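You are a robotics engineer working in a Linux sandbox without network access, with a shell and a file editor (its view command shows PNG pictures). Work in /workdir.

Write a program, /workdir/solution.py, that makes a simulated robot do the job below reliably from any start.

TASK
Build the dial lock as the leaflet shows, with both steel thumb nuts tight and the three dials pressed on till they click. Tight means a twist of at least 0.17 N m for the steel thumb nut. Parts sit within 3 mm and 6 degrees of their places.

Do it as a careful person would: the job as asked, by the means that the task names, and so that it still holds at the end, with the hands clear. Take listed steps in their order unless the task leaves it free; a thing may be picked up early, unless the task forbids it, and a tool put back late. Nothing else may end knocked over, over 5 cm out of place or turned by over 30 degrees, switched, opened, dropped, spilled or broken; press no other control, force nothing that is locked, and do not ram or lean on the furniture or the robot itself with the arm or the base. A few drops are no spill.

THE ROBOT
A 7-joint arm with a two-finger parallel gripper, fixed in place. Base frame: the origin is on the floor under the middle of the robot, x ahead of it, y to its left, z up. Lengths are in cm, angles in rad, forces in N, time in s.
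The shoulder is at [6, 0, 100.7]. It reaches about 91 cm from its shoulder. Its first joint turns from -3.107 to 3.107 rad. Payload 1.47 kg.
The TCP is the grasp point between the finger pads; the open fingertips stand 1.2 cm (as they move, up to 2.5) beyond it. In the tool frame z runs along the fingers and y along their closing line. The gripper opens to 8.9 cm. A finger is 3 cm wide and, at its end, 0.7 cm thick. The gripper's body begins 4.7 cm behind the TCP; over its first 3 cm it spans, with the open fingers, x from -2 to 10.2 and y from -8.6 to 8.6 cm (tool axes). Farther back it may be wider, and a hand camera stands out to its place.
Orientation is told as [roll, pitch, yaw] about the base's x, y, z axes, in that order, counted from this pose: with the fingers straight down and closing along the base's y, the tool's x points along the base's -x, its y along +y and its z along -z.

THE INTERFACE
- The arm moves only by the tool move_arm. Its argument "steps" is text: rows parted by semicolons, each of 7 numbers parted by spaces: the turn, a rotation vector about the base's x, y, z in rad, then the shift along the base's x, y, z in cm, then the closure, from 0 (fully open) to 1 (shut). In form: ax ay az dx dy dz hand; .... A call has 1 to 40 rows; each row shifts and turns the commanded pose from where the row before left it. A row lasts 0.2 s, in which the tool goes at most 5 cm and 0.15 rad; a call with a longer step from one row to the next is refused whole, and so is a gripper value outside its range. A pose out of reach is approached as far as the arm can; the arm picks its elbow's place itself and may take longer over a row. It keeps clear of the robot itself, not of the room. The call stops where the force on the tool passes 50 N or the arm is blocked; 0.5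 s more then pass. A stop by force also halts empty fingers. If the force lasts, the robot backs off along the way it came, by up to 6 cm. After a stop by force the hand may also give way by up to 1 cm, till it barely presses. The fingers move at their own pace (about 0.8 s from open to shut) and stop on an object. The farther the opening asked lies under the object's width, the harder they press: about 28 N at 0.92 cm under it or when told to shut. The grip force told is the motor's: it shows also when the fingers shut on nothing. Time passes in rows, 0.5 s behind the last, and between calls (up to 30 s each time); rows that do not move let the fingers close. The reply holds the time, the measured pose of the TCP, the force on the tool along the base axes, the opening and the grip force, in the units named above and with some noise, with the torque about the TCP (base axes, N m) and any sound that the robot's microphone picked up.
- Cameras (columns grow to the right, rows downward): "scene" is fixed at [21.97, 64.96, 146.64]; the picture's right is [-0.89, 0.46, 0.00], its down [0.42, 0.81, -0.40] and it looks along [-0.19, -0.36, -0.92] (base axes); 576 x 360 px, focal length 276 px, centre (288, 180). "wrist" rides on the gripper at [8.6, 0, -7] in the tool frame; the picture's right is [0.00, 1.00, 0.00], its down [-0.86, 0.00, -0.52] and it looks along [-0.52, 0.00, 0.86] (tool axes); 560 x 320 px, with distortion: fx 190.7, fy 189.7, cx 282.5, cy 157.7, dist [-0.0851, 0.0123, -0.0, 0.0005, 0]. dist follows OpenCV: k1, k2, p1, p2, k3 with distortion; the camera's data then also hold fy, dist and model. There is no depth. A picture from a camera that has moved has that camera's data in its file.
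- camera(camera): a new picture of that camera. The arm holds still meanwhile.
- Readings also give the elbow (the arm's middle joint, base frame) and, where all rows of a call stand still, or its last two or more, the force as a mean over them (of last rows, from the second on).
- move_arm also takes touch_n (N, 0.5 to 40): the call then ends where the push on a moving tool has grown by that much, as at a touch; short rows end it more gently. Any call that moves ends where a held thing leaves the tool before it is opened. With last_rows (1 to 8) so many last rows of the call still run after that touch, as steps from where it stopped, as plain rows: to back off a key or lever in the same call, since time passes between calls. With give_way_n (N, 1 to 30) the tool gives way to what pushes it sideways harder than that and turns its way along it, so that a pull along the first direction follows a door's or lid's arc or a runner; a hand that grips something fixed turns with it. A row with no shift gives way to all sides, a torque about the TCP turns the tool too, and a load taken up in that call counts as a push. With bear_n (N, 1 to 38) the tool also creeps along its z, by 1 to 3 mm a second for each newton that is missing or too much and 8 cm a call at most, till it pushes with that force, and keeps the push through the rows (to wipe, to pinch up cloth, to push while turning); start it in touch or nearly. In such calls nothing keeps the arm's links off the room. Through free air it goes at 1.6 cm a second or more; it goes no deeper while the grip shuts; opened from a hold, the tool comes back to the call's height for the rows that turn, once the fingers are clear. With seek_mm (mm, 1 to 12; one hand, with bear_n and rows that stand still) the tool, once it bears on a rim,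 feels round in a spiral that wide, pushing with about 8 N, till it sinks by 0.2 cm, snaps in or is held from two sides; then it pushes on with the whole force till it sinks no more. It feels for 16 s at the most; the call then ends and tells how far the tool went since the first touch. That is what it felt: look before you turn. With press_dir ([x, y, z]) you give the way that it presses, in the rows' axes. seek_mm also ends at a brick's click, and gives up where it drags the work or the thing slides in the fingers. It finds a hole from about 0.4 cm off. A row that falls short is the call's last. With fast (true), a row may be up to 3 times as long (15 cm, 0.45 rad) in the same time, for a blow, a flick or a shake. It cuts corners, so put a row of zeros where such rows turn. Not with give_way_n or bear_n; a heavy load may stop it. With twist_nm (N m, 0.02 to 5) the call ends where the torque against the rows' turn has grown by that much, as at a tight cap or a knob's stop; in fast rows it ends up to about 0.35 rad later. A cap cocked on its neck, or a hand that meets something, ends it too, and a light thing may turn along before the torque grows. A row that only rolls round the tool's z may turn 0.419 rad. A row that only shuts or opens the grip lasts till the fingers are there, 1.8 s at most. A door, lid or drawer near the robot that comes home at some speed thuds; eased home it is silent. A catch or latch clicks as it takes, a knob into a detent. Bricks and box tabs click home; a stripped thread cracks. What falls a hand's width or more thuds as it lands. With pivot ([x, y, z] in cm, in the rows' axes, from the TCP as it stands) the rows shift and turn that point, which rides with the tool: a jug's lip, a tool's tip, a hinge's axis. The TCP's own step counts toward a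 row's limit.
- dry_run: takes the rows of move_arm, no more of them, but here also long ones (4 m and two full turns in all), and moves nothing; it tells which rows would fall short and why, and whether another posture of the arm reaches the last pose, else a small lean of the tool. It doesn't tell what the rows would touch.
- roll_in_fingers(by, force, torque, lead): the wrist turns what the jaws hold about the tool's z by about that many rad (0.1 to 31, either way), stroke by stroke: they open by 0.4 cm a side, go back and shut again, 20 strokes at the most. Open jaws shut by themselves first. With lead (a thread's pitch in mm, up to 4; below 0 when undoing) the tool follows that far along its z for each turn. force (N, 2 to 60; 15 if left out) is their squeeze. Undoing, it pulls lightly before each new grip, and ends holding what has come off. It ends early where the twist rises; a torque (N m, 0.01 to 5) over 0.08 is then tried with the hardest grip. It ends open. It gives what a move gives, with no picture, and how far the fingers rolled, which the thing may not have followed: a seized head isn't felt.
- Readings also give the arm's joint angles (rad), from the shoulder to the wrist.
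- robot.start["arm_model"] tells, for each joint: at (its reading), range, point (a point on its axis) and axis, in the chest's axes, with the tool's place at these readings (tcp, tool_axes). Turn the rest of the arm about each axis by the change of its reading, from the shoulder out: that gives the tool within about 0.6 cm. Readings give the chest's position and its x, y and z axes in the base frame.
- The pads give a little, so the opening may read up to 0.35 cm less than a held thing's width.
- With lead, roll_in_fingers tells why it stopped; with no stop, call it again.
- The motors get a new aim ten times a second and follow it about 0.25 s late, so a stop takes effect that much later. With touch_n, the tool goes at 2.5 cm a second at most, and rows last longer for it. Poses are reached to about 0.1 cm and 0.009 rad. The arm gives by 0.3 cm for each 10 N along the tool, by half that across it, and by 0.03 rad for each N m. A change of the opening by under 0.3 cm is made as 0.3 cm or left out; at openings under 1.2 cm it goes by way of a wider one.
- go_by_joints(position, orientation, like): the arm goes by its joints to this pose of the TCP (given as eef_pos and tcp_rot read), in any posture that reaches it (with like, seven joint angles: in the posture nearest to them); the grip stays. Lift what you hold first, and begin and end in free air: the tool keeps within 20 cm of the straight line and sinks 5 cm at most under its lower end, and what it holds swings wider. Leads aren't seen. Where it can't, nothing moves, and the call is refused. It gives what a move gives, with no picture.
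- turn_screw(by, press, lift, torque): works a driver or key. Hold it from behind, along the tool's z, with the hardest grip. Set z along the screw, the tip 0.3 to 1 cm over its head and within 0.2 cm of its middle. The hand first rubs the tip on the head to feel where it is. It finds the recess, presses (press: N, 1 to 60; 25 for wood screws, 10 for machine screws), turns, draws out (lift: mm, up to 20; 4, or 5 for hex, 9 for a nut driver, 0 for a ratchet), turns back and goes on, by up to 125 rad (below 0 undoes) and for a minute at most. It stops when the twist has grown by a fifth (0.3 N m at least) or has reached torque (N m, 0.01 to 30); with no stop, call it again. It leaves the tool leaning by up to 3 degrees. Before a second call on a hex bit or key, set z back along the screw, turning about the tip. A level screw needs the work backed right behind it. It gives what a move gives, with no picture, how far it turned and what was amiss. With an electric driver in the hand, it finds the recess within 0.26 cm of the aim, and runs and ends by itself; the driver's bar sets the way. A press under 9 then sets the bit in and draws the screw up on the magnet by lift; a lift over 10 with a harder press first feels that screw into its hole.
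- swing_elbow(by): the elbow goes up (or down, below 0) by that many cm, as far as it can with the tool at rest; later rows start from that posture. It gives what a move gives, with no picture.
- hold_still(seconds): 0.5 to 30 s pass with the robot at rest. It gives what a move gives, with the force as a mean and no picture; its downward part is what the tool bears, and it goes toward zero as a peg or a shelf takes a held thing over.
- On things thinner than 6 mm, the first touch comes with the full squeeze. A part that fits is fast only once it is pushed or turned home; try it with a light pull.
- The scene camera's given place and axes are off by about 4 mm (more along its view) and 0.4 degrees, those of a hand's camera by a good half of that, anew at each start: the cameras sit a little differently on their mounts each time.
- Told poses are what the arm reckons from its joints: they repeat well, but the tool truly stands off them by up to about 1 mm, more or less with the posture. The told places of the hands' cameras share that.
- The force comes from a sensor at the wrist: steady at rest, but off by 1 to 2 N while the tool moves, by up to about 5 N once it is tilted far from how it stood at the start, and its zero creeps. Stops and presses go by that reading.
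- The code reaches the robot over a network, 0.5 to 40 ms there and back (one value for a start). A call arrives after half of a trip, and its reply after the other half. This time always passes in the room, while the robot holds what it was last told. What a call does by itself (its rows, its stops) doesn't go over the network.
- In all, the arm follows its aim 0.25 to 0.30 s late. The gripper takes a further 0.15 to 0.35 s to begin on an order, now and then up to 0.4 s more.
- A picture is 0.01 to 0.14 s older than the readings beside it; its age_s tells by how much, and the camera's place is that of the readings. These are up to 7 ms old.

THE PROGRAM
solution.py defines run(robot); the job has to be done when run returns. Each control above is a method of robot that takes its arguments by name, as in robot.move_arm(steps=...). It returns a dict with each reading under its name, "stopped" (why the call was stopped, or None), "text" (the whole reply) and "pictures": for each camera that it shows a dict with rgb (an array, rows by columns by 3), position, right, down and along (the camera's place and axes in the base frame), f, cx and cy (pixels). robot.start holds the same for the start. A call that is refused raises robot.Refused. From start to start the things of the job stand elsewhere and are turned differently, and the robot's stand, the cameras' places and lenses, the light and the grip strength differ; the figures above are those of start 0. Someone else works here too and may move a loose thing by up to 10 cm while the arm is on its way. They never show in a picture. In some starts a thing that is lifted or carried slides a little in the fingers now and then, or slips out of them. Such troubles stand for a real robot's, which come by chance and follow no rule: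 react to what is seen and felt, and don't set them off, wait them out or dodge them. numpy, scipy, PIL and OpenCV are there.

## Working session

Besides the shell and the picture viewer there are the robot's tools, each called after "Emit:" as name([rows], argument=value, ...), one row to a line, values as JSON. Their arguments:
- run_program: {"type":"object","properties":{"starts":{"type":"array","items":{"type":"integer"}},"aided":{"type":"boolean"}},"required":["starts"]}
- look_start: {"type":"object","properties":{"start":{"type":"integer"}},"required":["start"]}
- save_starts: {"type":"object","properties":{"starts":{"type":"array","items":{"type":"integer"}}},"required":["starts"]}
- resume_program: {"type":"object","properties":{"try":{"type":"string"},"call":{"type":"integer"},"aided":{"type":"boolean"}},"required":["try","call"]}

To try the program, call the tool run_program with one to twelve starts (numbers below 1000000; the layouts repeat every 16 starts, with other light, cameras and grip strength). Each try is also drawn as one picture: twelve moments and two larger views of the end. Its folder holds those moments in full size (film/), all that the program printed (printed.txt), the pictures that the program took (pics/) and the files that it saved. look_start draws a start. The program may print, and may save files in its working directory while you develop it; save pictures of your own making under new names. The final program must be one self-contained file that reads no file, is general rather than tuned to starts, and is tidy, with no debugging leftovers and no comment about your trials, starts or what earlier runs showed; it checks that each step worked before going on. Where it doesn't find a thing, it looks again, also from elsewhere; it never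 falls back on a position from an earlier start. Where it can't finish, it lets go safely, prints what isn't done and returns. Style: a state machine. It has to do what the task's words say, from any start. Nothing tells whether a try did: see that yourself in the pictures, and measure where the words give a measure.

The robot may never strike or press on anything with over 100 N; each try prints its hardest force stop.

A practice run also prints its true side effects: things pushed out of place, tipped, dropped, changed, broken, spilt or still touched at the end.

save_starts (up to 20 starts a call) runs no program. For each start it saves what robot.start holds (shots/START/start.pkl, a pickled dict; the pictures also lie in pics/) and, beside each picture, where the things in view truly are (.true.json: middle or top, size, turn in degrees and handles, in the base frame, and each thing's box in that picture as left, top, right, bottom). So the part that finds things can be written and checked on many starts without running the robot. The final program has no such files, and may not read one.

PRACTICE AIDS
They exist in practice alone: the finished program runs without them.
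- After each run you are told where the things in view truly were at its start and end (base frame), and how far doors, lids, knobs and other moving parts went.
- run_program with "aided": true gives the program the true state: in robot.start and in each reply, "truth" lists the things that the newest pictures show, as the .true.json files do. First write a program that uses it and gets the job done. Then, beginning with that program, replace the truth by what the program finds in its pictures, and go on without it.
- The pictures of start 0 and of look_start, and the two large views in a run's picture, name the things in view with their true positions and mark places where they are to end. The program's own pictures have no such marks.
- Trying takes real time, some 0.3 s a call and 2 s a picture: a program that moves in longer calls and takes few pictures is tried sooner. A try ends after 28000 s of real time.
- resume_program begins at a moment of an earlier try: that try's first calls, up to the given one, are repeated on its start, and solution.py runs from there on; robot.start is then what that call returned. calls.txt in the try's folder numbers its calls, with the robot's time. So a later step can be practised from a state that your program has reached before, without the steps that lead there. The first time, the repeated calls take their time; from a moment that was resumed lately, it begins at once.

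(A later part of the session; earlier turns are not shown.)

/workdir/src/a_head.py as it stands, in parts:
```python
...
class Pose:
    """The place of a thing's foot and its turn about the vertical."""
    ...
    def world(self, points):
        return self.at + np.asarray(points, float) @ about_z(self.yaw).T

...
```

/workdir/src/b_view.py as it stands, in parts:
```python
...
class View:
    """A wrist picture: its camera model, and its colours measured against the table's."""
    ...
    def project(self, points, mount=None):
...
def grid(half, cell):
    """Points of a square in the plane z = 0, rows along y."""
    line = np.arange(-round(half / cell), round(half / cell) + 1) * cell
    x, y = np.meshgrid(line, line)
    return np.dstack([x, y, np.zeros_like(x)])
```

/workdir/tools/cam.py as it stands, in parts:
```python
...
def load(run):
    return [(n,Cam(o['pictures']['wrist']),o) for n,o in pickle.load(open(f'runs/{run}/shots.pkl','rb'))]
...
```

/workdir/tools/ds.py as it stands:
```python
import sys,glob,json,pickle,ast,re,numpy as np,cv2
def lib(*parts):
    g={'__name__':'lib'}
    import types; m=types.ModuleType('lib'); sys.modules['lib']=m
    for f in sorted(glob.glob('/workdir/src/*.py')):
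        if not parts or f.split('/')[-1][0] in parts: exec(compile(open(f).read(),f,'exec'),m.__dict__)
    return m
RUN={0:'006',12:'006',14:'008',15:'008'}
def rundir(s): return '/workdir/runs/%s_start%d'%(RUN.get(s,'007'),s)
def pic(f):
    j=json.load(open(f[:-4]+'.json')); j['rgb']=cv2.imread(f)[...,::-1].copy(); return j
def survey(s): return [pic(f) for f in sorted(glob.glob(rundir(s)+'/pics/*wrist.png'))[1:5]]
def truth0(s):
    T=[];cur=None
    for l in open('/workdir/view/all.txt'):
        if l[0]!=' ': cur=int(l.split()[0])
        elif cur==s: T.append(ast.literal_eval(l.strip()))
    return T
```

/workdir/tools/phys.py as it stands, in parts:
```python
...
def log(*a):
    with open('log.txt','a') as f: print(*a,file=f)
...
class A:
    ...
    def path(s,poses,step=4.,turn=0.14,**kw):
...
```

View /workdir/view/a.png

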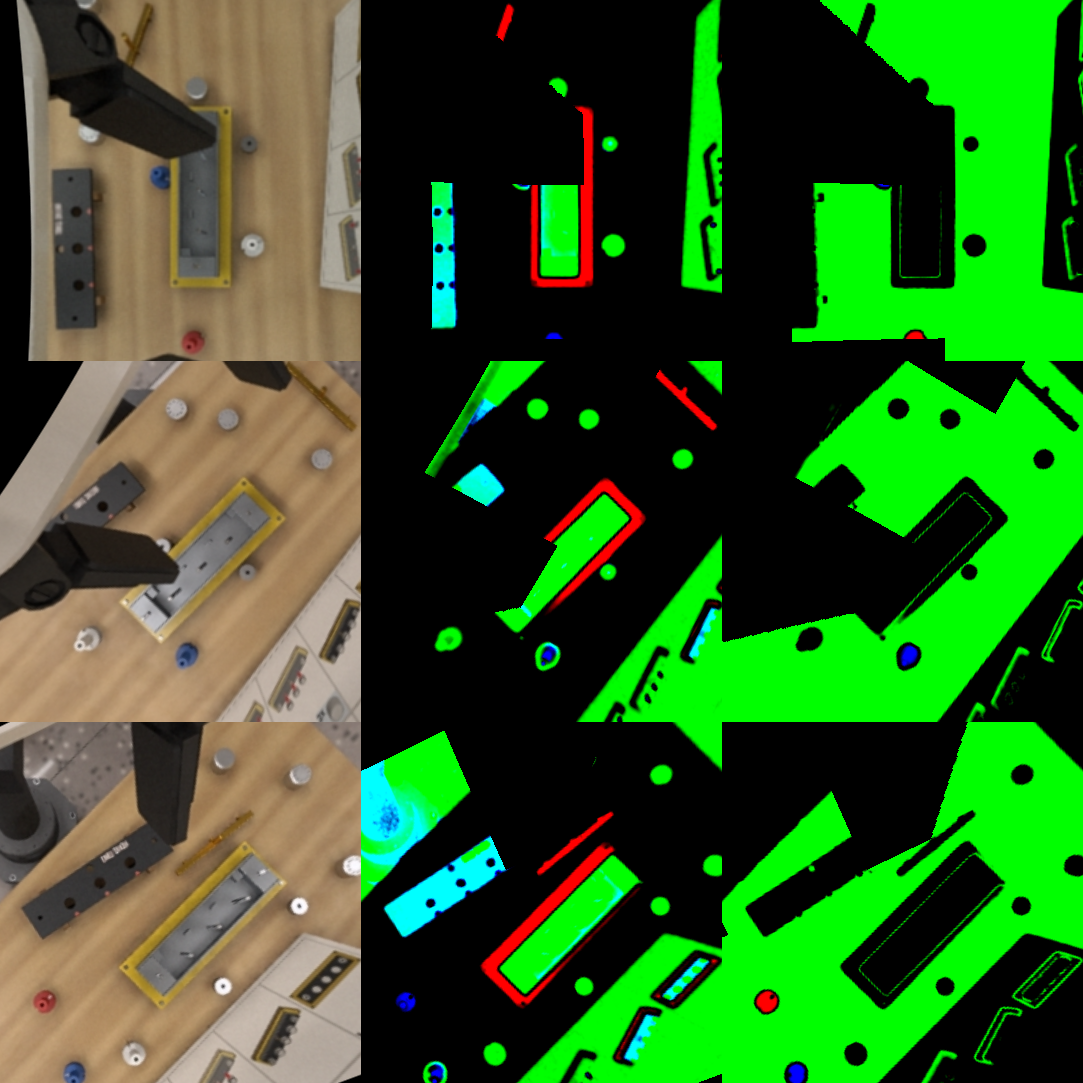

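```bash
cd /workdir && python3 - <<'E'
import pickle,numpy as np
s=pickle.load(open('shots/0/start.pkl','rb'))
print(s.keys()); m=s['arm_model']; print(m)
E
cat tools/exp6.py; grep -h "seek\|roll" runs/012_start14/log.txt | head -8 | cut -c1-420
```

```text
dict_keys(['stopped', 'text', 'time', 'eef_pos', 'tcp_rot', 'force', 'torque', 'width', 'grip_force', 'joint angles', 'elbow', 'chest position', 'chest axes', 'pictures', 'arm_model'])
{'at': [1.76034, 0.01082, 0.01536, 1.68669, 0.0014, 1.44304, -1.36415], 'range': [[-3.05433, 3.05433], [-2.02458, 2.05949], [-3.05433, 3.05433], [-0.05236, 3.15905], [-3.05433, 3.05433], [-1.65806, 3.10669], [-3.05433, 3.05433]], 'point': [[6.0, 0.0, 0.0], [6.0, 0.0, 0.0], [5.94, 0.31, 29.3], [4.87, 5.45, 29.24], [-2.23, 39.67, 32.6], [-2.23, 39.67, 32.6], [-3.8, 47.12, 22.91]], 'axis': [[0.0, 0.0, 1.0], [-0.9821, -0.1884, 0.0], [-0.002, 0.0106, 0.9999], [-0.9791, -0.2034, 0.0002], [-0.2017, 0.9713, -0.1263], [-0.9791, -0.2032, 0.0016], [-0.0018, 0.0007, -1.0]], 'slides': [False, False, False, False, False, False, False], 'tcp': [-3.82, 47.13, 7.93], 'tool_axes': [[-1.0, 0.002, 0.0018], [0.002, 1.0, 0.0007], [-0.0018, 0.0007, -1.0]]}
def run(robot):
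    a=A(robot); Y=LY-np.pi/2; R=Rd(Y)
    a.settle(L(0,-2.03,81.9),R)
    a.go(L(0,-2.03,75.8+1.4+2.5),step=.2,touch_n=4); a.show('bar')
    a.grip(2.); a.go(a.ap+5*Z); a.snap('bar placed')
    pick(a,(40.9,20.3),LY+np.pi,5.8,75.1,2.); a.snap('cover held')
    carry(a,L(0,0,80.3-.3+tip(5.8)),LY+np.pi); a.snap('cover held')
    a.go(L(0,0,77.-.3+tip(5.8)),step=.2,touch_n=4); a.show('cover'); a.snap('cover down')
    a.grip(7.5); a.go(a.ap+6*Z)
    a.go(L(0,3,86),Rd(Y)); a.snap('cover placed')
    for xy,x in [((41.433,-7.365),-10.4),((57.335,-7.863),10.4)]:
        pick(a,xy,Y,2.4,74.25)
        carry(a,L(x,0,79.6+.25+2.5),Y); a.snap('nut held')
        a.go(L(x,0,77.5+.25+2.5),step=.1,touch_n=4); a.show('nut')
        if x>0:
            a.path([(a.ap,a.aR)]*3,bear_n=8,seek_mm=3); a.show('seek')
        for k in range(4):
            a.s=robot.roll_in_fingers(by=6.28*3,force=15,torque=0.25,lead=1.); a.show('roll')
            if 'twist' in a.s['text'] or a.s['stopped']: break
        a.sync(); a.g=1-a.s['width']/8.9; a.go(a.ap+5*Z); a.snap('nut on')
    for xy,x in [((32.9,6.4),-5.5),((44.8,-21.6),0),((52.3,-21.5),5.5)]:
        pick(a,xy,LY+np.pi,3.2,74.4)
        carry(a,L(x,.7,80.3+.4+2.45),LY+np.pi); a.snap('dial held')
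        a.go(L(x,.7,77.5+.4+2.45),step=.1,touch_n=4); a.show('dial')
        if x==0:
            a.path([(a.ap,a.aR)]*3,bear_n=30,seek_mm=3); a.show('seek')
        else:
            a.go(a.ap-2.5*Z,step=.1,touch_n=30); a.show('press')
        a.grip(4.4); a.go(a.ap+5*Z); a.snap('dial on')
roll 215.8 [50.05, 10.88, 81.26] [0.007, -0.014, 0.699] F [0.4, 0.4, -0.1] T [-0.05, 0.07, 0.02] w 3.61 0.2 | mean force: [0.37, 0.29, -0.17] / fingers rolled: 18.151 / strokes: 7
roll 277.7 [49.9, 10.84, 81.12] [-0.009, -0.024, 0.533] F [0.2, 0.4, -0.3] T [-0.04, 0.03, 0.02] w 3.61 0.1 | mean force: [0.31, 0.53, -0.29] / fingers rolled: 15.882 / strokes: 6
roll 311.6 [50.01, 10.9, 81.09] [0.011, 0.021, -2.232] F [0.1, 0.2, -0.1] T [0.0, 0.02, 0.02] w 3.69 0.1 | mean force: [0.02, 0.37, -0.16] / fingers rolled: 3.613 / strokes: 4 / stopped: the twist at the wrist rose to the torque asked for
seek 340.2 [49.96, -9.93, 81.4] [-0.004, 0.019, 3.107] F [0.4, 0.6, 0.4] T [-0.02, -0.01, 0.0] w 2.39 27.4 | mean force: [-0.3, -0.35, 6.88] / the tool went since the first touch: [-0.01, -0.01, -0.05] / stopped in row 3: it sank and bears again, or is held from two sides; the commanded pose is now the measured one
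roll 404.4 [49.96, -9.92, 80.95] [-0.007, -0.016, 0.129] F [0.3, 0.5, 0.1] T [-0.06, 0.07, 0.02] w 3.69 0.1 | mean force: [0.37, 0.72, 0.21] / fingers rolled: 18.675 / strokes: 7
roll 464.7 [49.97, -9.87, 80.68] [-0.016, -0.016, 0.124] F [0.4, 0.8, 0.2] T [-0.1, 0.08, 0.02] w 3.57 0.0 | mean force: [0.4, 0.82, 0.22] / fingers rolled: 15.708 / strokes: 6
roll 492.3 [49.97, -9.88, 80.65] [-0.014, 0.0, 0.401] F [-0.1, 0.8, 0.2] T [-0.09, 0.0, 0.02] w 3.57 0.1 | mean force: [0.0, 0.68, 0.21] / fingers rolled: 2.95 / strokes: 3 / stopped: the twist at the wrist rose to the torque asked for
seek 554.3 [50.68, 0.54, 81.65] [-0.012, -0.021, 1.574] F [0.3, 0.6, 0.8] T [-0.12, 0.04, 0.04] w 3.15 28.0 | mean force: [-1.58, 0.69, 8.55] / the tool went since the first touch: [-0.06, -0.03, -0.15] / heard: snap / stopped in row 3: it sank and bears again, or is held from two sides; the commanded pose is now the measured one
```

```bash
cd /workdir && python3 - <<'E'
import sys; sys.path.insert(0,'tools')
from cam import *
ims=[]
for r in ['010_start14','012_start14']:
    S=load(r); print([(i,s[0]) for i,s in enumerate(S)])
    ims+=[s[1].rgb for s in S]
print(len(ims))
sel=ims[:12]
while len(sel)%3: sel.append(sel[0]*0)
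cv2.imwrite('view/a.png',np.vstack([np.hstack(sel[i:i+3]) for i in range(0,len(sel),3)])[...,::-1])
E
```

```text
[(0, 'wheel held'), (1, 'wheel placed'), (2, 'wheel held'), (3, 'wheel placed'), (4, 'wheel held'), (5, 'wheel placed'), (6, 'bar held'), (7, 'bar held'), (8, 'bar placed'), (9, 'bar placed'), (10, 'cover held'), (11, 'cover held'), (12, 'cover down'), (13, 'cover placed'), (14, 'cover placed')]
[(0, 'bar placed'), (1, 'cover held'), (2, 'cover held'), (3, 'cover down'), (4, 'cover placed'), (5, 'nut held'), (6, 'nut on'), (7, 'nut held'), (8, 'nut on'), (9, 'dial held'), (10, 'dial on'), (11, 'dial held'), (12, 'dial on'), (13, 'dial held'), (14, 'dial on')]
30
```

View /workdir/view/a.png

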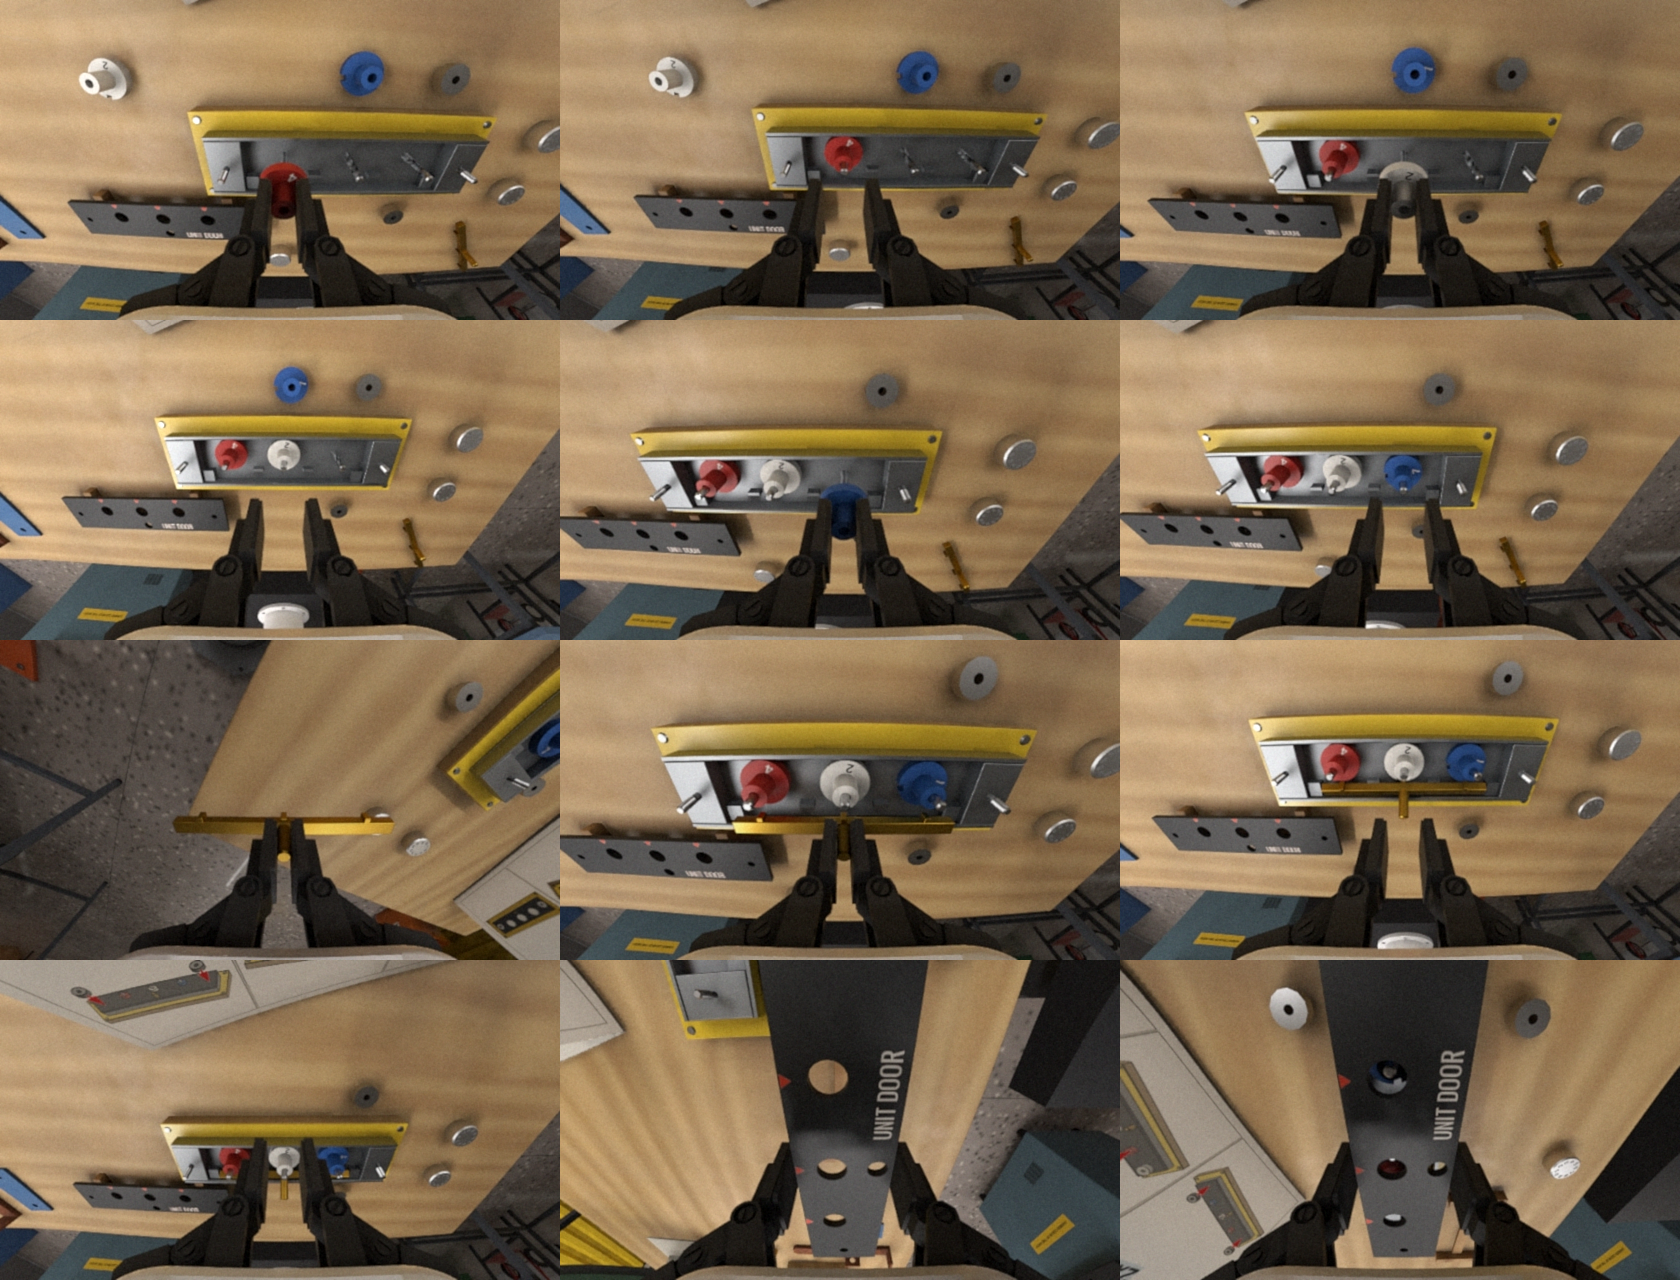

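```bash
cd /workdir && cat > /tmp/t3.py <<'E'
import sys,time; sys.path.insert(0,'/workdir/tools')
from ds import *
L=lib(); cols=[]
for s in [0,1,2,3,5,8,9,10,11,12,13,14,15]:
    S=pickle.load(open(rundir(s)+'/shots.pkl','rb')); col=[]
    for nm in ['red code wheel','white code wheel','blue code wheel','steel thumb nut','number dial']:
        sh=[o for n,o in S if n==nm]
        for o in (sh[:1] if 'wheel' in nm else sh[:2]):
            p=o['pictures']['wrist']; v=L.View(p,np.zeros(6))
            t=min([t for t in o['truth'] if t['name']==nm],key=lambda t:np.linalg.norm(v.told_place[:2]-t['centre'][:2]))
            P=L.Pose(np.array([*t['centre'][:2],74.8 if 'wheel' in nm else t['foot_top_z'][1]]),np.radians(t['yaw'])).world(L.grid(2.3,0.038))[::-1]
            px=v.project(P).astype(np.float32); col.append(cv2.remap(p['rgb'],px[...,0],px[...,1],cv2.INTER_CUBIC))
        while len(col)<{'r':1,'w':2,'b':3,'s':5,'n':7}[nm[0]]: col.append(np.zeros((123,123,3),np.uint8))
    cols.append(np.vstack(col))
cv2.imwrite('view/a.png',np.hstack(cols)[...,::-1])
E
python3 /tmp/t3.py
```

```text
(no output)
```

View /workdir/view/a.png

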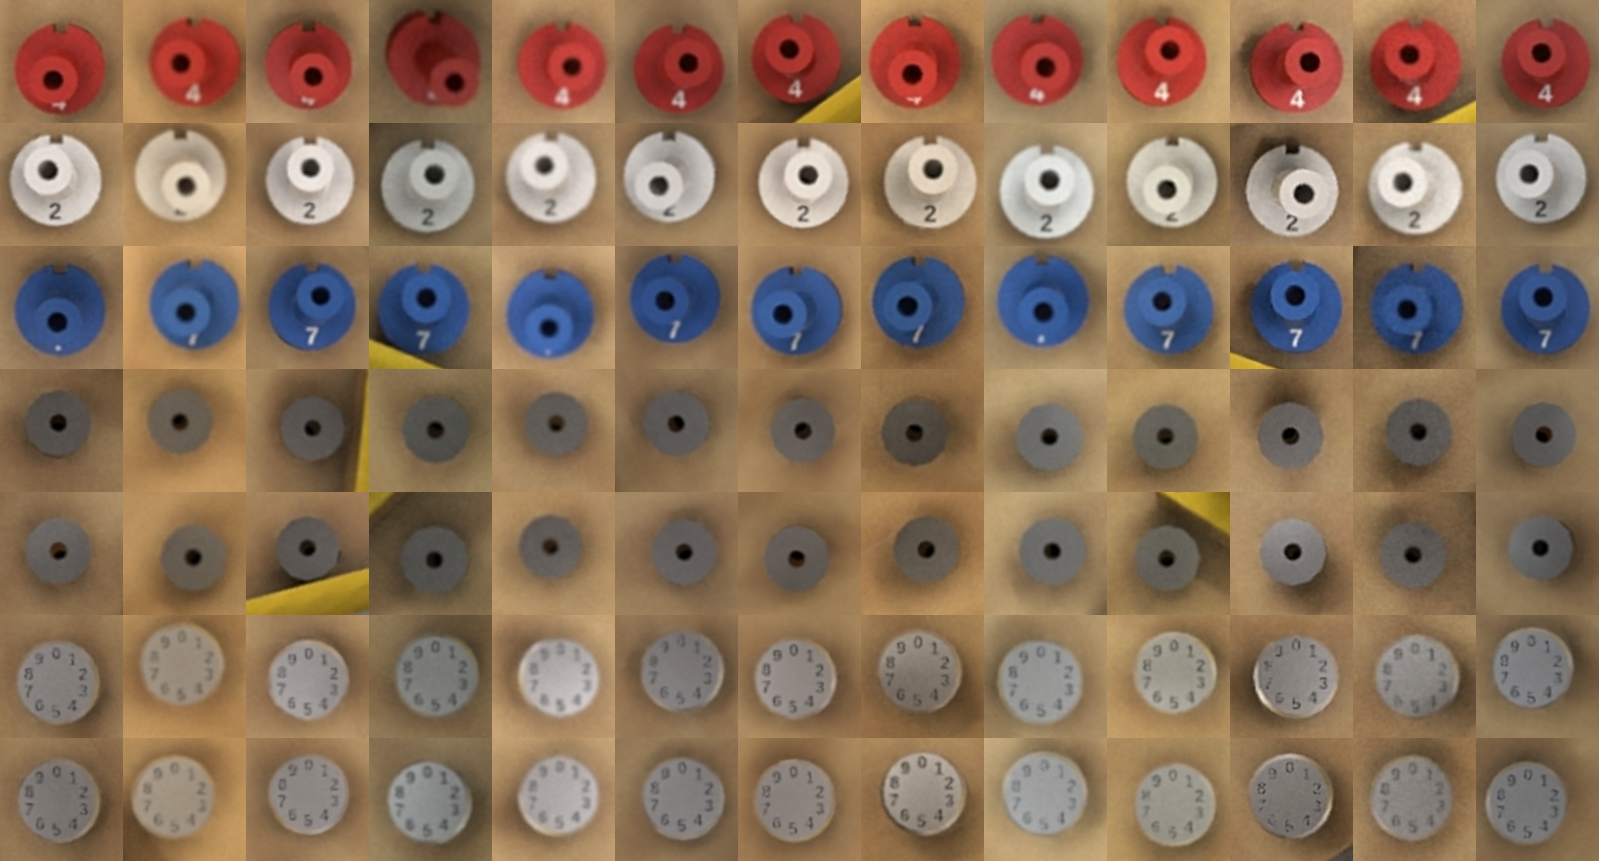

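```bash
cd /workdir && df -h . | tail -1 && cat > src/a_head.py <<'E'
"""Builds the dial lock: three code wheels, locking bar, cover, two thumb nuts, three dials.

Lengths are in cm, angles in rad. The lock's frame has X to the right as seen from the
robot, Y away from it and Z up from the table top. A part's frame lies in its underside.
"""
from dataclasses import dataclass, replace

import cv2
import numpy as np
from scipy import ndimage, optimize
from scipy.spatial.transform import Rotation

UP = np.array([0.0, 0.0, 1.0])
FLAT = np.array([1.0, 1.0, 0.0])
TABLE = 74.0                      # nominal height of the table top; measured with the case


def wrap(angle):
    return (angle + np.pi) % (2 * np.pi) - np.pi


def ramp(value, low, high):
    return np.clip((value - low) / (high - low), 0.0, 1.0)


def along(angle):
    return np.stack([np.cos(angle), np.sin(angle), np.zeros_like(angle)], axis=-1)


def about_z(angle):
    return Rotation.from_euler("z", angle).as_matrix()


def apart(first, second):
    """The distance of two points as seen from above."""
    return np.linalg.norm((first - second) * FLAT, axis=-1)


def grid(half, cell):
    """Points of a square in the plane z = 0, rows along y."""
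    line = np.arange(-round(half / cell), round(half / cell) + 1) * cell
    x, y = np.meshgrid(line, line)
    return np.dstack([x, y, np.zeros_like(x)])


def corners(xs, ys, zs):
    return np.array([(x, y, z) for x in xs for y in ys for z in zs], float)


@dataclass
class Pose:
    """A place and a turn about the vertical."""
    at: np.ndarray
    yaw: float = 0.0

    def world(self, points):
        return self.at + np.asarray(points, float) @ about_z(self.yaw).T

    def local(self, points):
        return (np.asarray(points, float) - self.at) @ about_z(self.yaw)


# ---------------------------------------------------------------- the hand

SHOULDER = np.array([6.0, 0.0, 100.7])
CAMERA = np.array([8.6, 0.0, -7.0])     # in the tool frame
NADIR_TILT = 0.54                       # at this tilt the camera looks straight down
FULL_OPENING = 8.9


def fingertip(opening):
    """How far the fingertips stand beyond the TCP."""
    return np.sqrt(5.5 ** 2 - ((opening - 1.85) / 2) ** 2) - 3.0


def azimuth(point):
    return np.arctan2(point[1] - SHOULDER[1], point[0] - SHOULDER[0])


@dataclass
class Stance:
    """A pose of the tool. The camera's side faces the heading; a tilt swings the tips that way."""
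    at: np.ndarray
    heading: float
    tilt: float = 0.0

    @classmethod
    def with_point(cls, tool_point, place, heading, tilt=0.0):
        """The stance that brings a point of the tool to a place."""
        return cls(place - cls(place, heading, tilt).axes @ tool_point, heading, tilt)

    @property
    def axes(self):
        return Rotation.from_euler("yz", [-self.tilt, self.heading]).as_matrix() * (1, -1, -1)

    @property
    def swing(self):
        """How far the last joint is turned from its middle."""
        return wrap(self.heading - azimuth(self.at))

    def shifted(self, by):
        return replace(self, at=self.at + by)

    def reachable(self):
        flange = self.at - 24.7 * self.axes[:, 2]
        inward = (SHOULDER - flange) @ self.axes * FLAT
        wrist = flange + 7.6 * self.axes @ inward / np.linalg.norm(inward)
        return (abs(self.swing) < 2.65 and apart(flange, SHOULDER) > 18
                and 15 < np.linalg.norm(wrist - SHOULDER) < 64.2)

E
cat > src/b_view.py <<'E'

# ---------------------------------------------------------------- pictures

WOOD_TINT = np.array([0.20, 0.33])      # log(R/G), log(G/B) of the table, roughly
GREY_TINT = np.array([-0.16, -0.30])    # of colourless things, counted from the table's


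class View:
    """A wrist picture: its camera model, and its colours measured against the table's."""

    def __init__(self, picture, mount, tcp, tool_axes, opening):
        self.mount = mount              # shift and turn of the camera on its mount
        self.told_place = np.array(picture["position"], float)
        axes = np.array([picture["right"], picture["down"], picture["along"]], float)
        self.told_axes = Rotation.from_matrix(axes).as_matrix()
        self.focal = np.array([picture["f"], picture.get("fy", picture["f"])])
        self.centre = np.array([picture["cx"], picture["cy"]])
        self.dist = np.array(picture.get("dist", np.zeros(5)), float)
        self.maps = self._colour_maps(picture["rgb"].astype(np.float32) + 8)
        self.maps["seen"] = self._beside_hand(tcp, tool_axes, opening)

    @staticmethod
    def _colour_maps(rgb):
        logs = np.log(cv2.GaussianBlur(rgb, (0, 0), 0.6))
        tint = logs[..., :2] - logs[..., 1:]
        wood, is_wood = WOOD_TINT, np.ones(rgb.shape[:2], bool)
        for width in (0.10, 0.07, 0.05):
            near = np.linalg.norm((tint - wood) / (1.0, 1.7), axis=2) < width
            if near.any():
                wood, is_wood = np.median(tint[near], axis=0), near
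        red, yellow = np.moveaxis(tint - wood, 2, 0)
        light = logs[..., 1] - np.median(logs[..., 1][is_wood])
        grey = wood + GREY_TINT
        balanced = rgb * np.exp([-grey[0], 0.0, grey[1]]) / np.median(rgb[..., 1][is_wood])
        maps = {
            "wood": ramp(np.hypot(red / 0.15, yellow / 0.26), 1.0, 0.6) * ramp(light, -1.4, -1.1),
            "yellow": ramp(yellow, 0.15, 0.35) * ramp(red, 0.45, 0.3),
            "grey": ramp(yellow, -0.10, -0.22) * ramp(red, -0.42, -0.3) * ramp(red, 0.05, -0.05),
            "dark": ramp(light, -0.3, -0.65) * ramp(yellow, -0.05, -0.18),
            "red": ramp(red, 0.3, 0.55),
            "blue": ramp(red, -0.24, -0.36) * ramp(yellow, -0.38, -0.55),
            "light": balanced.mean(axis=2),
            "warmth": balanced @ (0.5, 0.5, -1.0),
            "redness": balanced @ (1.0, -1.0, 0.0),
            "blueness": balanced[..., 2],
        }
        return {name: values.astype(np.float32) for name, values in maps.items()}

    def _beside_hand(self, tcp, tool_axes, opening):
        seen = np.ones(self.maps["light"].shape, np.float32)
        half, tip = opening / 2, fingertip(opening)
        finger = np.r_[corners((-1.6, 1.6), (half - 0.1, half + 0.9), [tip + 0.1]),
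                       corners((-1.6, 1.6), (half - 0.1, half + 1.9), [tip - 4.0])]
        link = np.r_[corners((-1.9, 1.9), (half, half + 2.6), [tip - 3.6]),
                     corners((-1.9, 1.9), (1.0, 8.6), [-6.0])]
        for piece in (finger, link, finger * (1, -1, 1), link * (1, -1, 1)):
            pixels = self.project(tcp + piece @ tool_axes.T)
            cv2.fillConvexPoly(seen, cv2.convexHull(np.round(pixels).astype(np.int32)), 0)
        seen[round(self.centre[1] + 0.72 * self.focal[1]):] = 0
        return seen

    def camera(self, mount=None):
        mount = self.mount if mount is None else mount
        return (self.told_place + mount[:3] @ self.told_axes,
                Rotation.from_rotvec(mount[3:]).as_matrix() @ self.told_axes)

    def project(self, points, mount=None):
        place, axes = self.camera(mount)
        ray = (points - place) @ axes.T
        x, y = np.moveaxis(np.clip(ray[..., :2] / np.maximum(ray[..., 2:], 1e-3), -3, 3), -1, 0)
        k1, k2, p1, p2, k3 = self.dist
        r2 = x * x + y * y
        gain = 1 + r2 * (k1 + r2 * (k2 + r2 * k3))
        bent = np.stack([x * gain + 2 * p1 * x * y + p2 * (r2 + 2 * x * x),
                         y * gain + p1 * (r2 + 2 * y * y) + 2 * p2 * x * y], axis=-1)
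        return bent * self.focal + self.centre

    def sample(self, name, points):
        """A map's values where these points of the room show; 0 where they are hidden."""
        pixels = self.project(points).astype(np.float32).reshape(len(points), -1, 2)
        values, seen = (cv2.remap(self.maps[key], pixels, None, cv2.INTER_LINEAR)
                        for key in (name, "seen"))
        return (values * (seen > 0.99)).reshape(points.shape[:-1])

E
cat > src/d_fit.py <<'E'

# ---------------------------------------------------------------- measuring things by their edges

@dataclass
class Edge:
    """Points of a thing's edge, with normals, and the step that a colour makes along them."""
    points: np.ndarray
    normals: np.ndarray
    colour: str
    step: float


def circle(radius, height, colour, step, centre=(0.0, 0.0)):
    normals = along(np.linspace(0, 2 * np.pi, int(16 + 20 * radius), endpoint=False))
    return Edge(radius * normals + (*centre, height), normals, colour, step)


def segment(start, end, height, colour, step, count):
    """A straight edge; its normals point to the right of the way from start to end."""
    points = np.linspace((*start, height), (*end, height), count)
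    normal = np.cross(points[-1] - points[0], UP)
    return Edge(points, np.tile(normal / np.linalg.norm(normal), (count, 1)), colour, step)


def joined(*edges):
    return replace(edges[0], points=np.concatenate([edge.points for edge in edges]),
                   normals=np.concatenate([edge.normals for edge in edges]))


def sides(length, width, height, colour, step):
    """The two long and the two short sides of a rectangle, as two edges."""
    x, y = length / 2, width / 2
    a, b = x - 0.4, y - 0.25
    return [joined(segment((-a, -y), (a, -y), height, colour, step, 40),
                   segment((a, y), (-a, y), height, colour, step, 40)),
            joined(segment((x, -b), (x, b), height, colour, step, 14),
                   segment((-x, b), (-x, -b), height, colour, step, 14))]


def trace(view, pose, edge, span):
    """How far along its normals an edge shows from where it is expected: (offset, found, seen)."""
    cell = 0.025
    offsets = np.arange(-round(span / cell) - 4, round(span / cell) + 5) * cell
    line = edge.points[:, None] + offsets[:, None] * edge.normals[:, None]
    sideways = 0.06 * np.cross(UP, edge.normals)[:, None]
    points = pose.world(np.stack([line - sideways, line, line + sideways], axis=1))
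    seen = view.sample("seen", points).min(axis=(1, 2)) > 0.5
    profile = view.sample(edge.colour, points).mean(axis=1)
    rise = ndimage.gaussian_filter1d(profile, 2.0, axis=1, order=1, mode="nearest") * 10 / edge.step
    peak = rise[:, 4:-4].argmax(axis=1) + 4
    before, top, after = (rise[np.arange(len(peak)), peak + k] for k in (-1, 0, 1))
    found = seen & (top > 1) & (top >= before) & (top >= after)
    between = 0.5 * (after - before) / np.maximum(2 * top - before - after, 1e-6)
    return offsets[peak] + cell * np.clip(between, -0.5, 0.5), found, seen


def fit(view, pose, edges, spans=(0.5, 0.25, 0.15), turning=False):
    """The pose near a guess that suits the edges, and the share of the worst edge that agrees."""
    for span in spans:
        traces = [trace(view, pose, edge, span) for edge in edges]
        offsets, found, seen = (np.concatenate(column) for column in zip(*traces))
        points = np.concatenate([edge.points for edge in edges])
        normals = np.concatenate([edge.normals for edge in edges])
        which = np.concatenate([np.full(len(edge.points), k) for k, edge in enumerate(edges)])
        # unknowns: shift, turn, and how much wider each edge shows than it is
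        rows = np.c_[normals[:, :2], np.cross(points, normals)[:, 2] * turning, np.eye(len(edges))[which]]
        prior = np.diag([1e-2, 1e-2, 1e-2] + [4.0] * len(edges))
        weights = found * 1.0
        for scale in (1.0, 0.5, 0.25, 0.25):
            change = np.linalg.solve(rows.T * weights @ rows + prior, rows.T * weights @ offsets)
            misses = offsets - rows @ change
            weights = found / (1 + (misses / (scale * span)) ** 2) ** 2
        pose = Pose(pose.world((*change[:2], 0.0)), pose.yaw + change[2])
    agrees = found & (abs(misses) < 0.07) & (abs(change[3:][which]) < 0.12)
    shares = [agrees[which == k].sum() / max(seen[which == k].sum(), 0.4 * (which == k).sum())
              for k in range(len(edges))]
    fit.grow = change[3:]; fit.shares = shares
    return pose, min(shares)


TRAY = sides(24.0, 5.8, 3.45, "warmth", 0.1)


def calibrate(views, lock):
    """The lock's pose and the camera's place on its mount, from views of the tray's rim."""
    mount = views[0].mount
    for span in (0.7, 0.3, 0.2):
        marks = []
        for view in views:
            for edge in TRAY:
                offsets, found, _ = trace(view, lock, edge, span)
                points, normals = edge.points[found], edge.normals[found]
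                shown = lock.world(points + offsets[found, None] * normals)
                way = view.project(shown + 0.1 * np.cross(UP, normals) @ about_z(lock.yaw).T) - view.project(shown)
                across = way[:, ::-1] * (1, -1) / np.linalg.norm(way, axis=1, keepdims=True)
                marks.append((view, points, normals, view.project(shown), across))

        def misses(x):
            pose = Pose(x[:3], x[3])
            parts = [((view.project(pose.world(points + x[10] * normals), x[4:10]) - pixels) * across).sum(axis=1)
                     for view, points, normals, pixels, across in marks]
            return np.concatenate(parts + [x[4:7] / 0.5, x[7:10] / 0.008, [x[10] / 0.02]])

        result = optimize.least_squares(misses, np.r_[lock.at, lock.yaw, mount, 0.0], loss="cauchy",
                                        f_scale=2.5 * span, x_scale="jac")
        lock = Pose(result.x[:3], result.x[3])
        mount[:] = result.x[4:10]
    expected = sum((view.sample("seen", lock.world(edge.points)) > 0.5).sum() for view in views for edge in TRAY)
    calibrate.res = result
    return lock, (abs(result.fun[:-7]) < 0.8).sum() / max(expected, 1)

E
cat >> tools/ds.py <<'E'
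from scipy.spatial.transform import Rotation as Rot
def mkview(L,p,mount=None,w=8.9):
    A=np.array([p['right'],p['down'],p['along']],float)
    T=np.array([[0,1,0],[-0.857,0,-0.515],[-0.515,0,0.857]])
    R=A.T@T
    return L.View(p,np.zeros(6) if mount is None else mount,np.array(p['position'])-R@[8.56,0,-7.06],R,w)
E
cat > /tmp/t4.py <<'E'
import sys,time; sys.path.insert(0,'/workdir/tools')
from ds import *
np.set_printoptions(precision=3,suppress=True,linewidth=200)
L=lib()
S=pickle.load(open('runs/005_start14/shots.pkl','rb'))
for sel in [range(6,18),range(6,12),range(12,18),range(6,18,2)]:
    m=np.zeros(6); V=[mkview(L,S[i][1]['pictures']['wrist'],m) for i in sel]
    t=time.time(); lock,q=L.calibrate(V,L.Pose(np.array([49.8,0.3,74]),np.radians(-89)))
    r=L.calibrate.res; print(lock.at,np.degrees(lock.yaw).round(2),m,r.x[10].round(3),q.round(2),np.median(abs(r.fun)).round(2),round(time.time()-t,1))
for i in range(6,18):
    p=S[i][1]['pictures']['wrist']; print(lock.local(p['position']),p['along'])
ims=[]
for i in (6,8,10,13,15,17):
    p=S[i][1]['pictures']['wrist']; v=mkview(L,p,m); im=(p['rgb']*(0.5+0.5*v.maps['seen'][...,None])).astype(np.uint8)
    for e in L.TRAY:
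        o,f,s=L.trace(v,lock,e,0.2)
        for q,ok,oo in zip(v.project(lock.world(e.points+o[:,None]*e.normals)),f,o): cv2.circle(im,(int(round(q[0])),int(round(q[1]))),1,(0,255,0) if ok and abs(oo)<.06 else (255,0,0),-1)
    ims.append(im)
cv2.imwrite('view/a.png',np.vstack([np.hstack(ims[:3]),np.hstack(ims[3:])])[...,::-1])
E
python3 /tmp/t4.py
```

```text
/dev/vda        252G  1.8G   80G   3% /
[49.967  0.477 81.056] -90.06 [-0.11   3.701 -5.687 -0.005 -0.003 -0.003] 0.036 0.9 0.23 0.6
[49.923  0.435 86.771] -89.99 [  0.092   6.796 -10.812  -0.012   0.006   0.002] 0.093 0.93 0.22 0.4
[49.993  0.484 74.314] -90.06 [-0.085  0.141  0.062 -0.001 -0.003 -0.004] 0.033 0.95 0.17 0.3
[49.987  0.493 74.483] -90.03 [-0.096  0.252 -0.047 -0.002 -0.003 -0.003] 0.028 0.92 0.21 0.4
[10.036 -4.732 17.617] [ 0.469  0.228 -0.853]
[ 2.036 -4.746 17.557] [ 0.464  0.222 -0.857]
[-5.834 -4.66  17.597] [ 0.469  0.227 -0.853]
[-2.737  0.252 17.567] [-0.001  0.516 -0.856]
[ 5.263  0.336 17.607] [ 0.001  0.517 -0.856]
[13.293  0.26  17.607] [ 0.     0.518 -0.855]
[ 7.72   5.887 17.597] [-0.515  0.003 -0.857]
[-0.29   5.833 17.577] [-0.515  0.001 -0.857]
[-8.33   5.869 17.587] [-0.516 -0.002 -0.856]
[-13.837   0.286  17.607] [-0.001 -0.515 -0.857]
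[-5.897  0.34  17.617] [-0.001 -0.516 -0.857]
[ 2.113  0.294 17.587] [-0.002 -0.517 -0.856]
```

View /workdir/view/a.png

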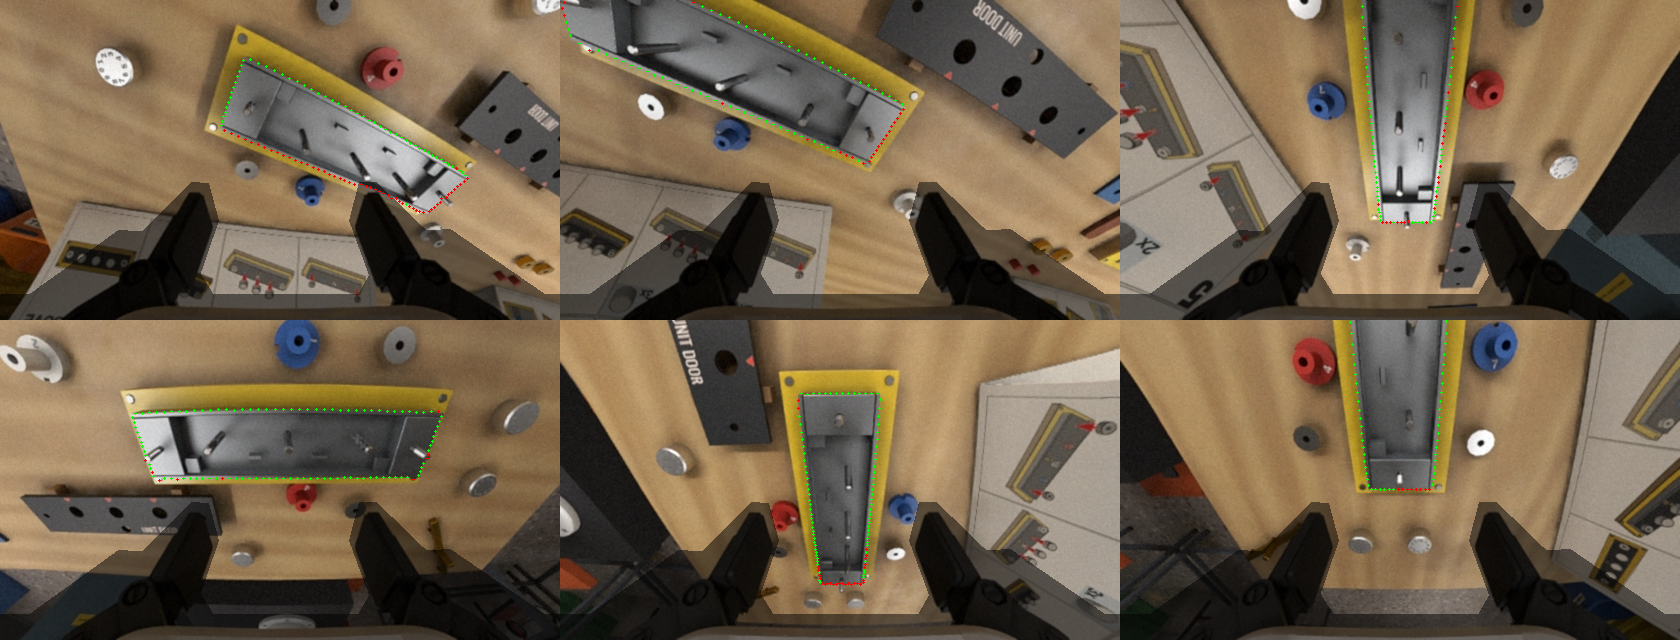

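```bash
cd /workdir && python3 - <<'E'
import re
s=open('src/d_fit.py').read()
a=s.index('        def misses(x):'); b=s.index('        lock = Pose(result.x[:3]')
s=s[:a]+'''        def misses(x):
            pose = Pose(x[:3], x[3])
            return np.concatenate([
                ((view.project(pose.world(points + x[10] * normals), x[4:10]) - pixels) * across).sum(axis=1)
                for view, points, normals, pixels, across in marks])

        def costs(x):
            miss = misses(x) / (2.5 * span)
            return np.r_[2.5 * span * np.sign(miss) * np.sqrt(np.log1p(miss ** 2)),
                         (x[2] - TABLE) / 0.6, x[4:7] / 0.15, x[7:10] / 0.003, x[10] / 0.02]

        result = optimize.least_squares(costs, np.r_[lock.at, lock.yaw, mount, 0.0], x_scale="jac")
'''+s[b:]
s=s.replace("(abs(result.fun[:-7]) < 0.8)","(abs(misses(result.x)) < 0.8)")
open('src/d_fit.py','w').write(s)
E
cat > /tmp/t5.py <<'E'
import sys,time; sys.path.insert(0,'/workdir/tools')
from ds import *
np.set_printoptions(precision=2,suppress=True,linewidth=200)
L=lib(); c=L.circle
E={'red code wheel':[c(1.68,.8,'redness',-.2),c(.31,2.6,'redness',.2)],
'white code wheel':[c(1.68,.8,'blueness',-.15),c(.31,2.6,'light',.3)],
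'blue code wheel':[c(1.68,.8,'warmth',.2),c(.31,2.6,'blueness',.2)],
'steel thumb nut':[c(1.2,1.4,'warmth',.06),c(.31,1.4,'blueness',.12)],
'number dial':[c(1.55,1.65,'warmth',.06)],
'black lock cover':L.sides(24,5.8,2.0,'warmth',.06)+[L.joined(*[c(.85,2.0,'warmth',-.04,(x,.7)) for x in(-5.5,0,5.5)])],
'locking bar':[e for e in L.sides(15,1,.9,'blueness',.08)]}
res={}
for s in [0,1,2,3,5,8,9,10,11,12,13,14,15]:
    S=pickle.load(open(rundir(s)+'/shots.pkl','rb')); line=''
    for n,o in S:
        if n not in E: continue
        v=mkview(L,o['pictures']['wrist'])
        t=min([t for t in o['truth'] if t['name']==n],key=lambda t:np.linalg.norm(v.told_place[:2]-t['centre'][:2]))
        P=L.Pose(np.array([*t['centre'][:2],74.]),np.radians(t['yaw']))
        if 'bar' in n: P.at=P.world([0,-.2,0])
        G=L.Pose(P.at+[.2,-.2,0],P.yaw)
        F,q=L.fit(v,G,E[n],turning=n[-3:] in('bar','ver'))
        d=(F.at-P.at)@v.told_axes.T
        res.setdefault(n,[]).append((s,d[0],d[1],q,*L.fit.grow,*L.fit.shares))
        if n in('steel thumb nut','number dial','white code wheel'):
            for m in('steel thumb nut','number dial','white code wheel'):
                if m!=n: res.setdefault(n+' as '+m,[]).append((s,0,0,L.fit(v,G,E[m])[1]))
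med={s:np.median([r[1:3] for n in list(E)[:5] for r in res[n] if r[0]==s],0) for s in range(16) if s not in(4,6,7)}
for n,r in res.items():
    r=np.array(r); d=r[:,1:3]-np.array([med[int(s)] for s in r[:,0]])
    if ' as ' in n: print(n,'q max',np.sort(r[:,3])[-4:])
    else: print(n,'mean',d.mean(0),'sd',d.std(0),'q',np.sort(r[:,3])[:5],'grow/shares',np.median(r[:,4:],0),r[:,4:].std(0))
E
python3 /tmp/t5.py
```

```text
number dial mean [ 0.01 -0.01] sd [0.05 0.05] q [0.72 0.74 0.74 0.77 0.77] grow/shares [-0.03  0.85] [0.02 0.07]
number dial as steel thumb nut q max [0. 0. 0. 0.]
number dial as white code wheel q max [0. 0. 0. 0.]
locking bar mean [ 0.11 -0.09] sd [0.21 0.13] q [0.43 0.5  0.7  0.73 0.74] grow/shares [-0.   -0.    0.82  1.  ] [0.04 0.03 0.13 0.19]
steel thumb nut mean [ 0.01 -0.01] sd [0.05 0.04] q [0.8 1.  1.  1.  1. ] grow/shares [ 0.03 -0.01  1.    1.  ] [0.02 0.01 0.04 0.  ]
steel thumb nut as number dial q max [0.28 0.3  0.36 0.36]
steel thumb nut as white code wheel q max [0.16 0.16 0.16 0.18]
black lock cover mean [ 0.01 -0.02] sd [0.07 0.04] q [0.   0.   0.   0.   0.07] grow/shares [ 0.01  0.   -0.02  0.95  0.39  0.54] [0.03 0.04 0.01 0.01 0.45 0.15]
white code wheel mean [-0.03  0.02] sd [0.06 0.03] q [0.96 0.96 0.96 0.96 0.96] grow/shares [0.04 0.   0.96 1.  ] [0.03 0.01 0.01 0.  ]
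white code wheel as steel thumb nut q max [0.23 0.23 0.23 0.3 ]
white code wheel as number dial q max [0.98 0.98 0.98 0.98]
blue code wheel mean [-0.01 -0.01] sd [0.05 0.04] q [0.8  0.96 0.96 0.96 0.96] grow/shares [0.03 0.   0.96 1.  ] [0.02 0.01 0.05 0.  ]
red code wheel mean [-0.    0.03] sd [0.04 0.04] q [0.73 0.94 0.94 0.94 0.96] grow/shares [ 0.03 -0.01  0.96  1.  ] [0.02 0.01 0.06 0.  ]
```

```bash
cd /workdir && cat > /tmp/t3.py <<'E'
import sys,time; sys.path.insert(0,'/workdir/tools')
from ds import *
L=lib(); out=[]
for nm,z,h,w,r in [('locking bar',74.9,1.6,8.5,.03),('black lock cover',76,3.7,13,.046)]:
  col=[]
  for s in [0,1,2,3,5,8,9,10,11,12,13,14]:
    S=pickle.load(open(rundir(s)+'/shots.pkl','rb'))
    o=[o for n,o in S if n==nm][0]; p=o['pictures']['wrist']; v=mkview(L,p)
    t=[t for t in o['truth'] if t['name']==nm][0]
    g=L.grid(w,r); n=len(g)//2; k=int(h/r); g=g[n-k:n+k,:560]
    P=L.Pose(np.array([*t['centre'][:2],z]),np.radians(t['yaw'])).world(g)[::-1]
    px=v.project(P).astype(np.float32); col.append(cv2.remap(p['rgb'],px[...,0],px[...,1],cv2.INTER_CUBIC))
  out.append(np.hstack([np.vstack(col[i*4:i*4+4]) for i in range(3)]))
cv2.imwrite('view/a.png',np.vstack(out)[...,::-1])
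E
python3 /tmp/t3.py
```

```text
(no output)
```

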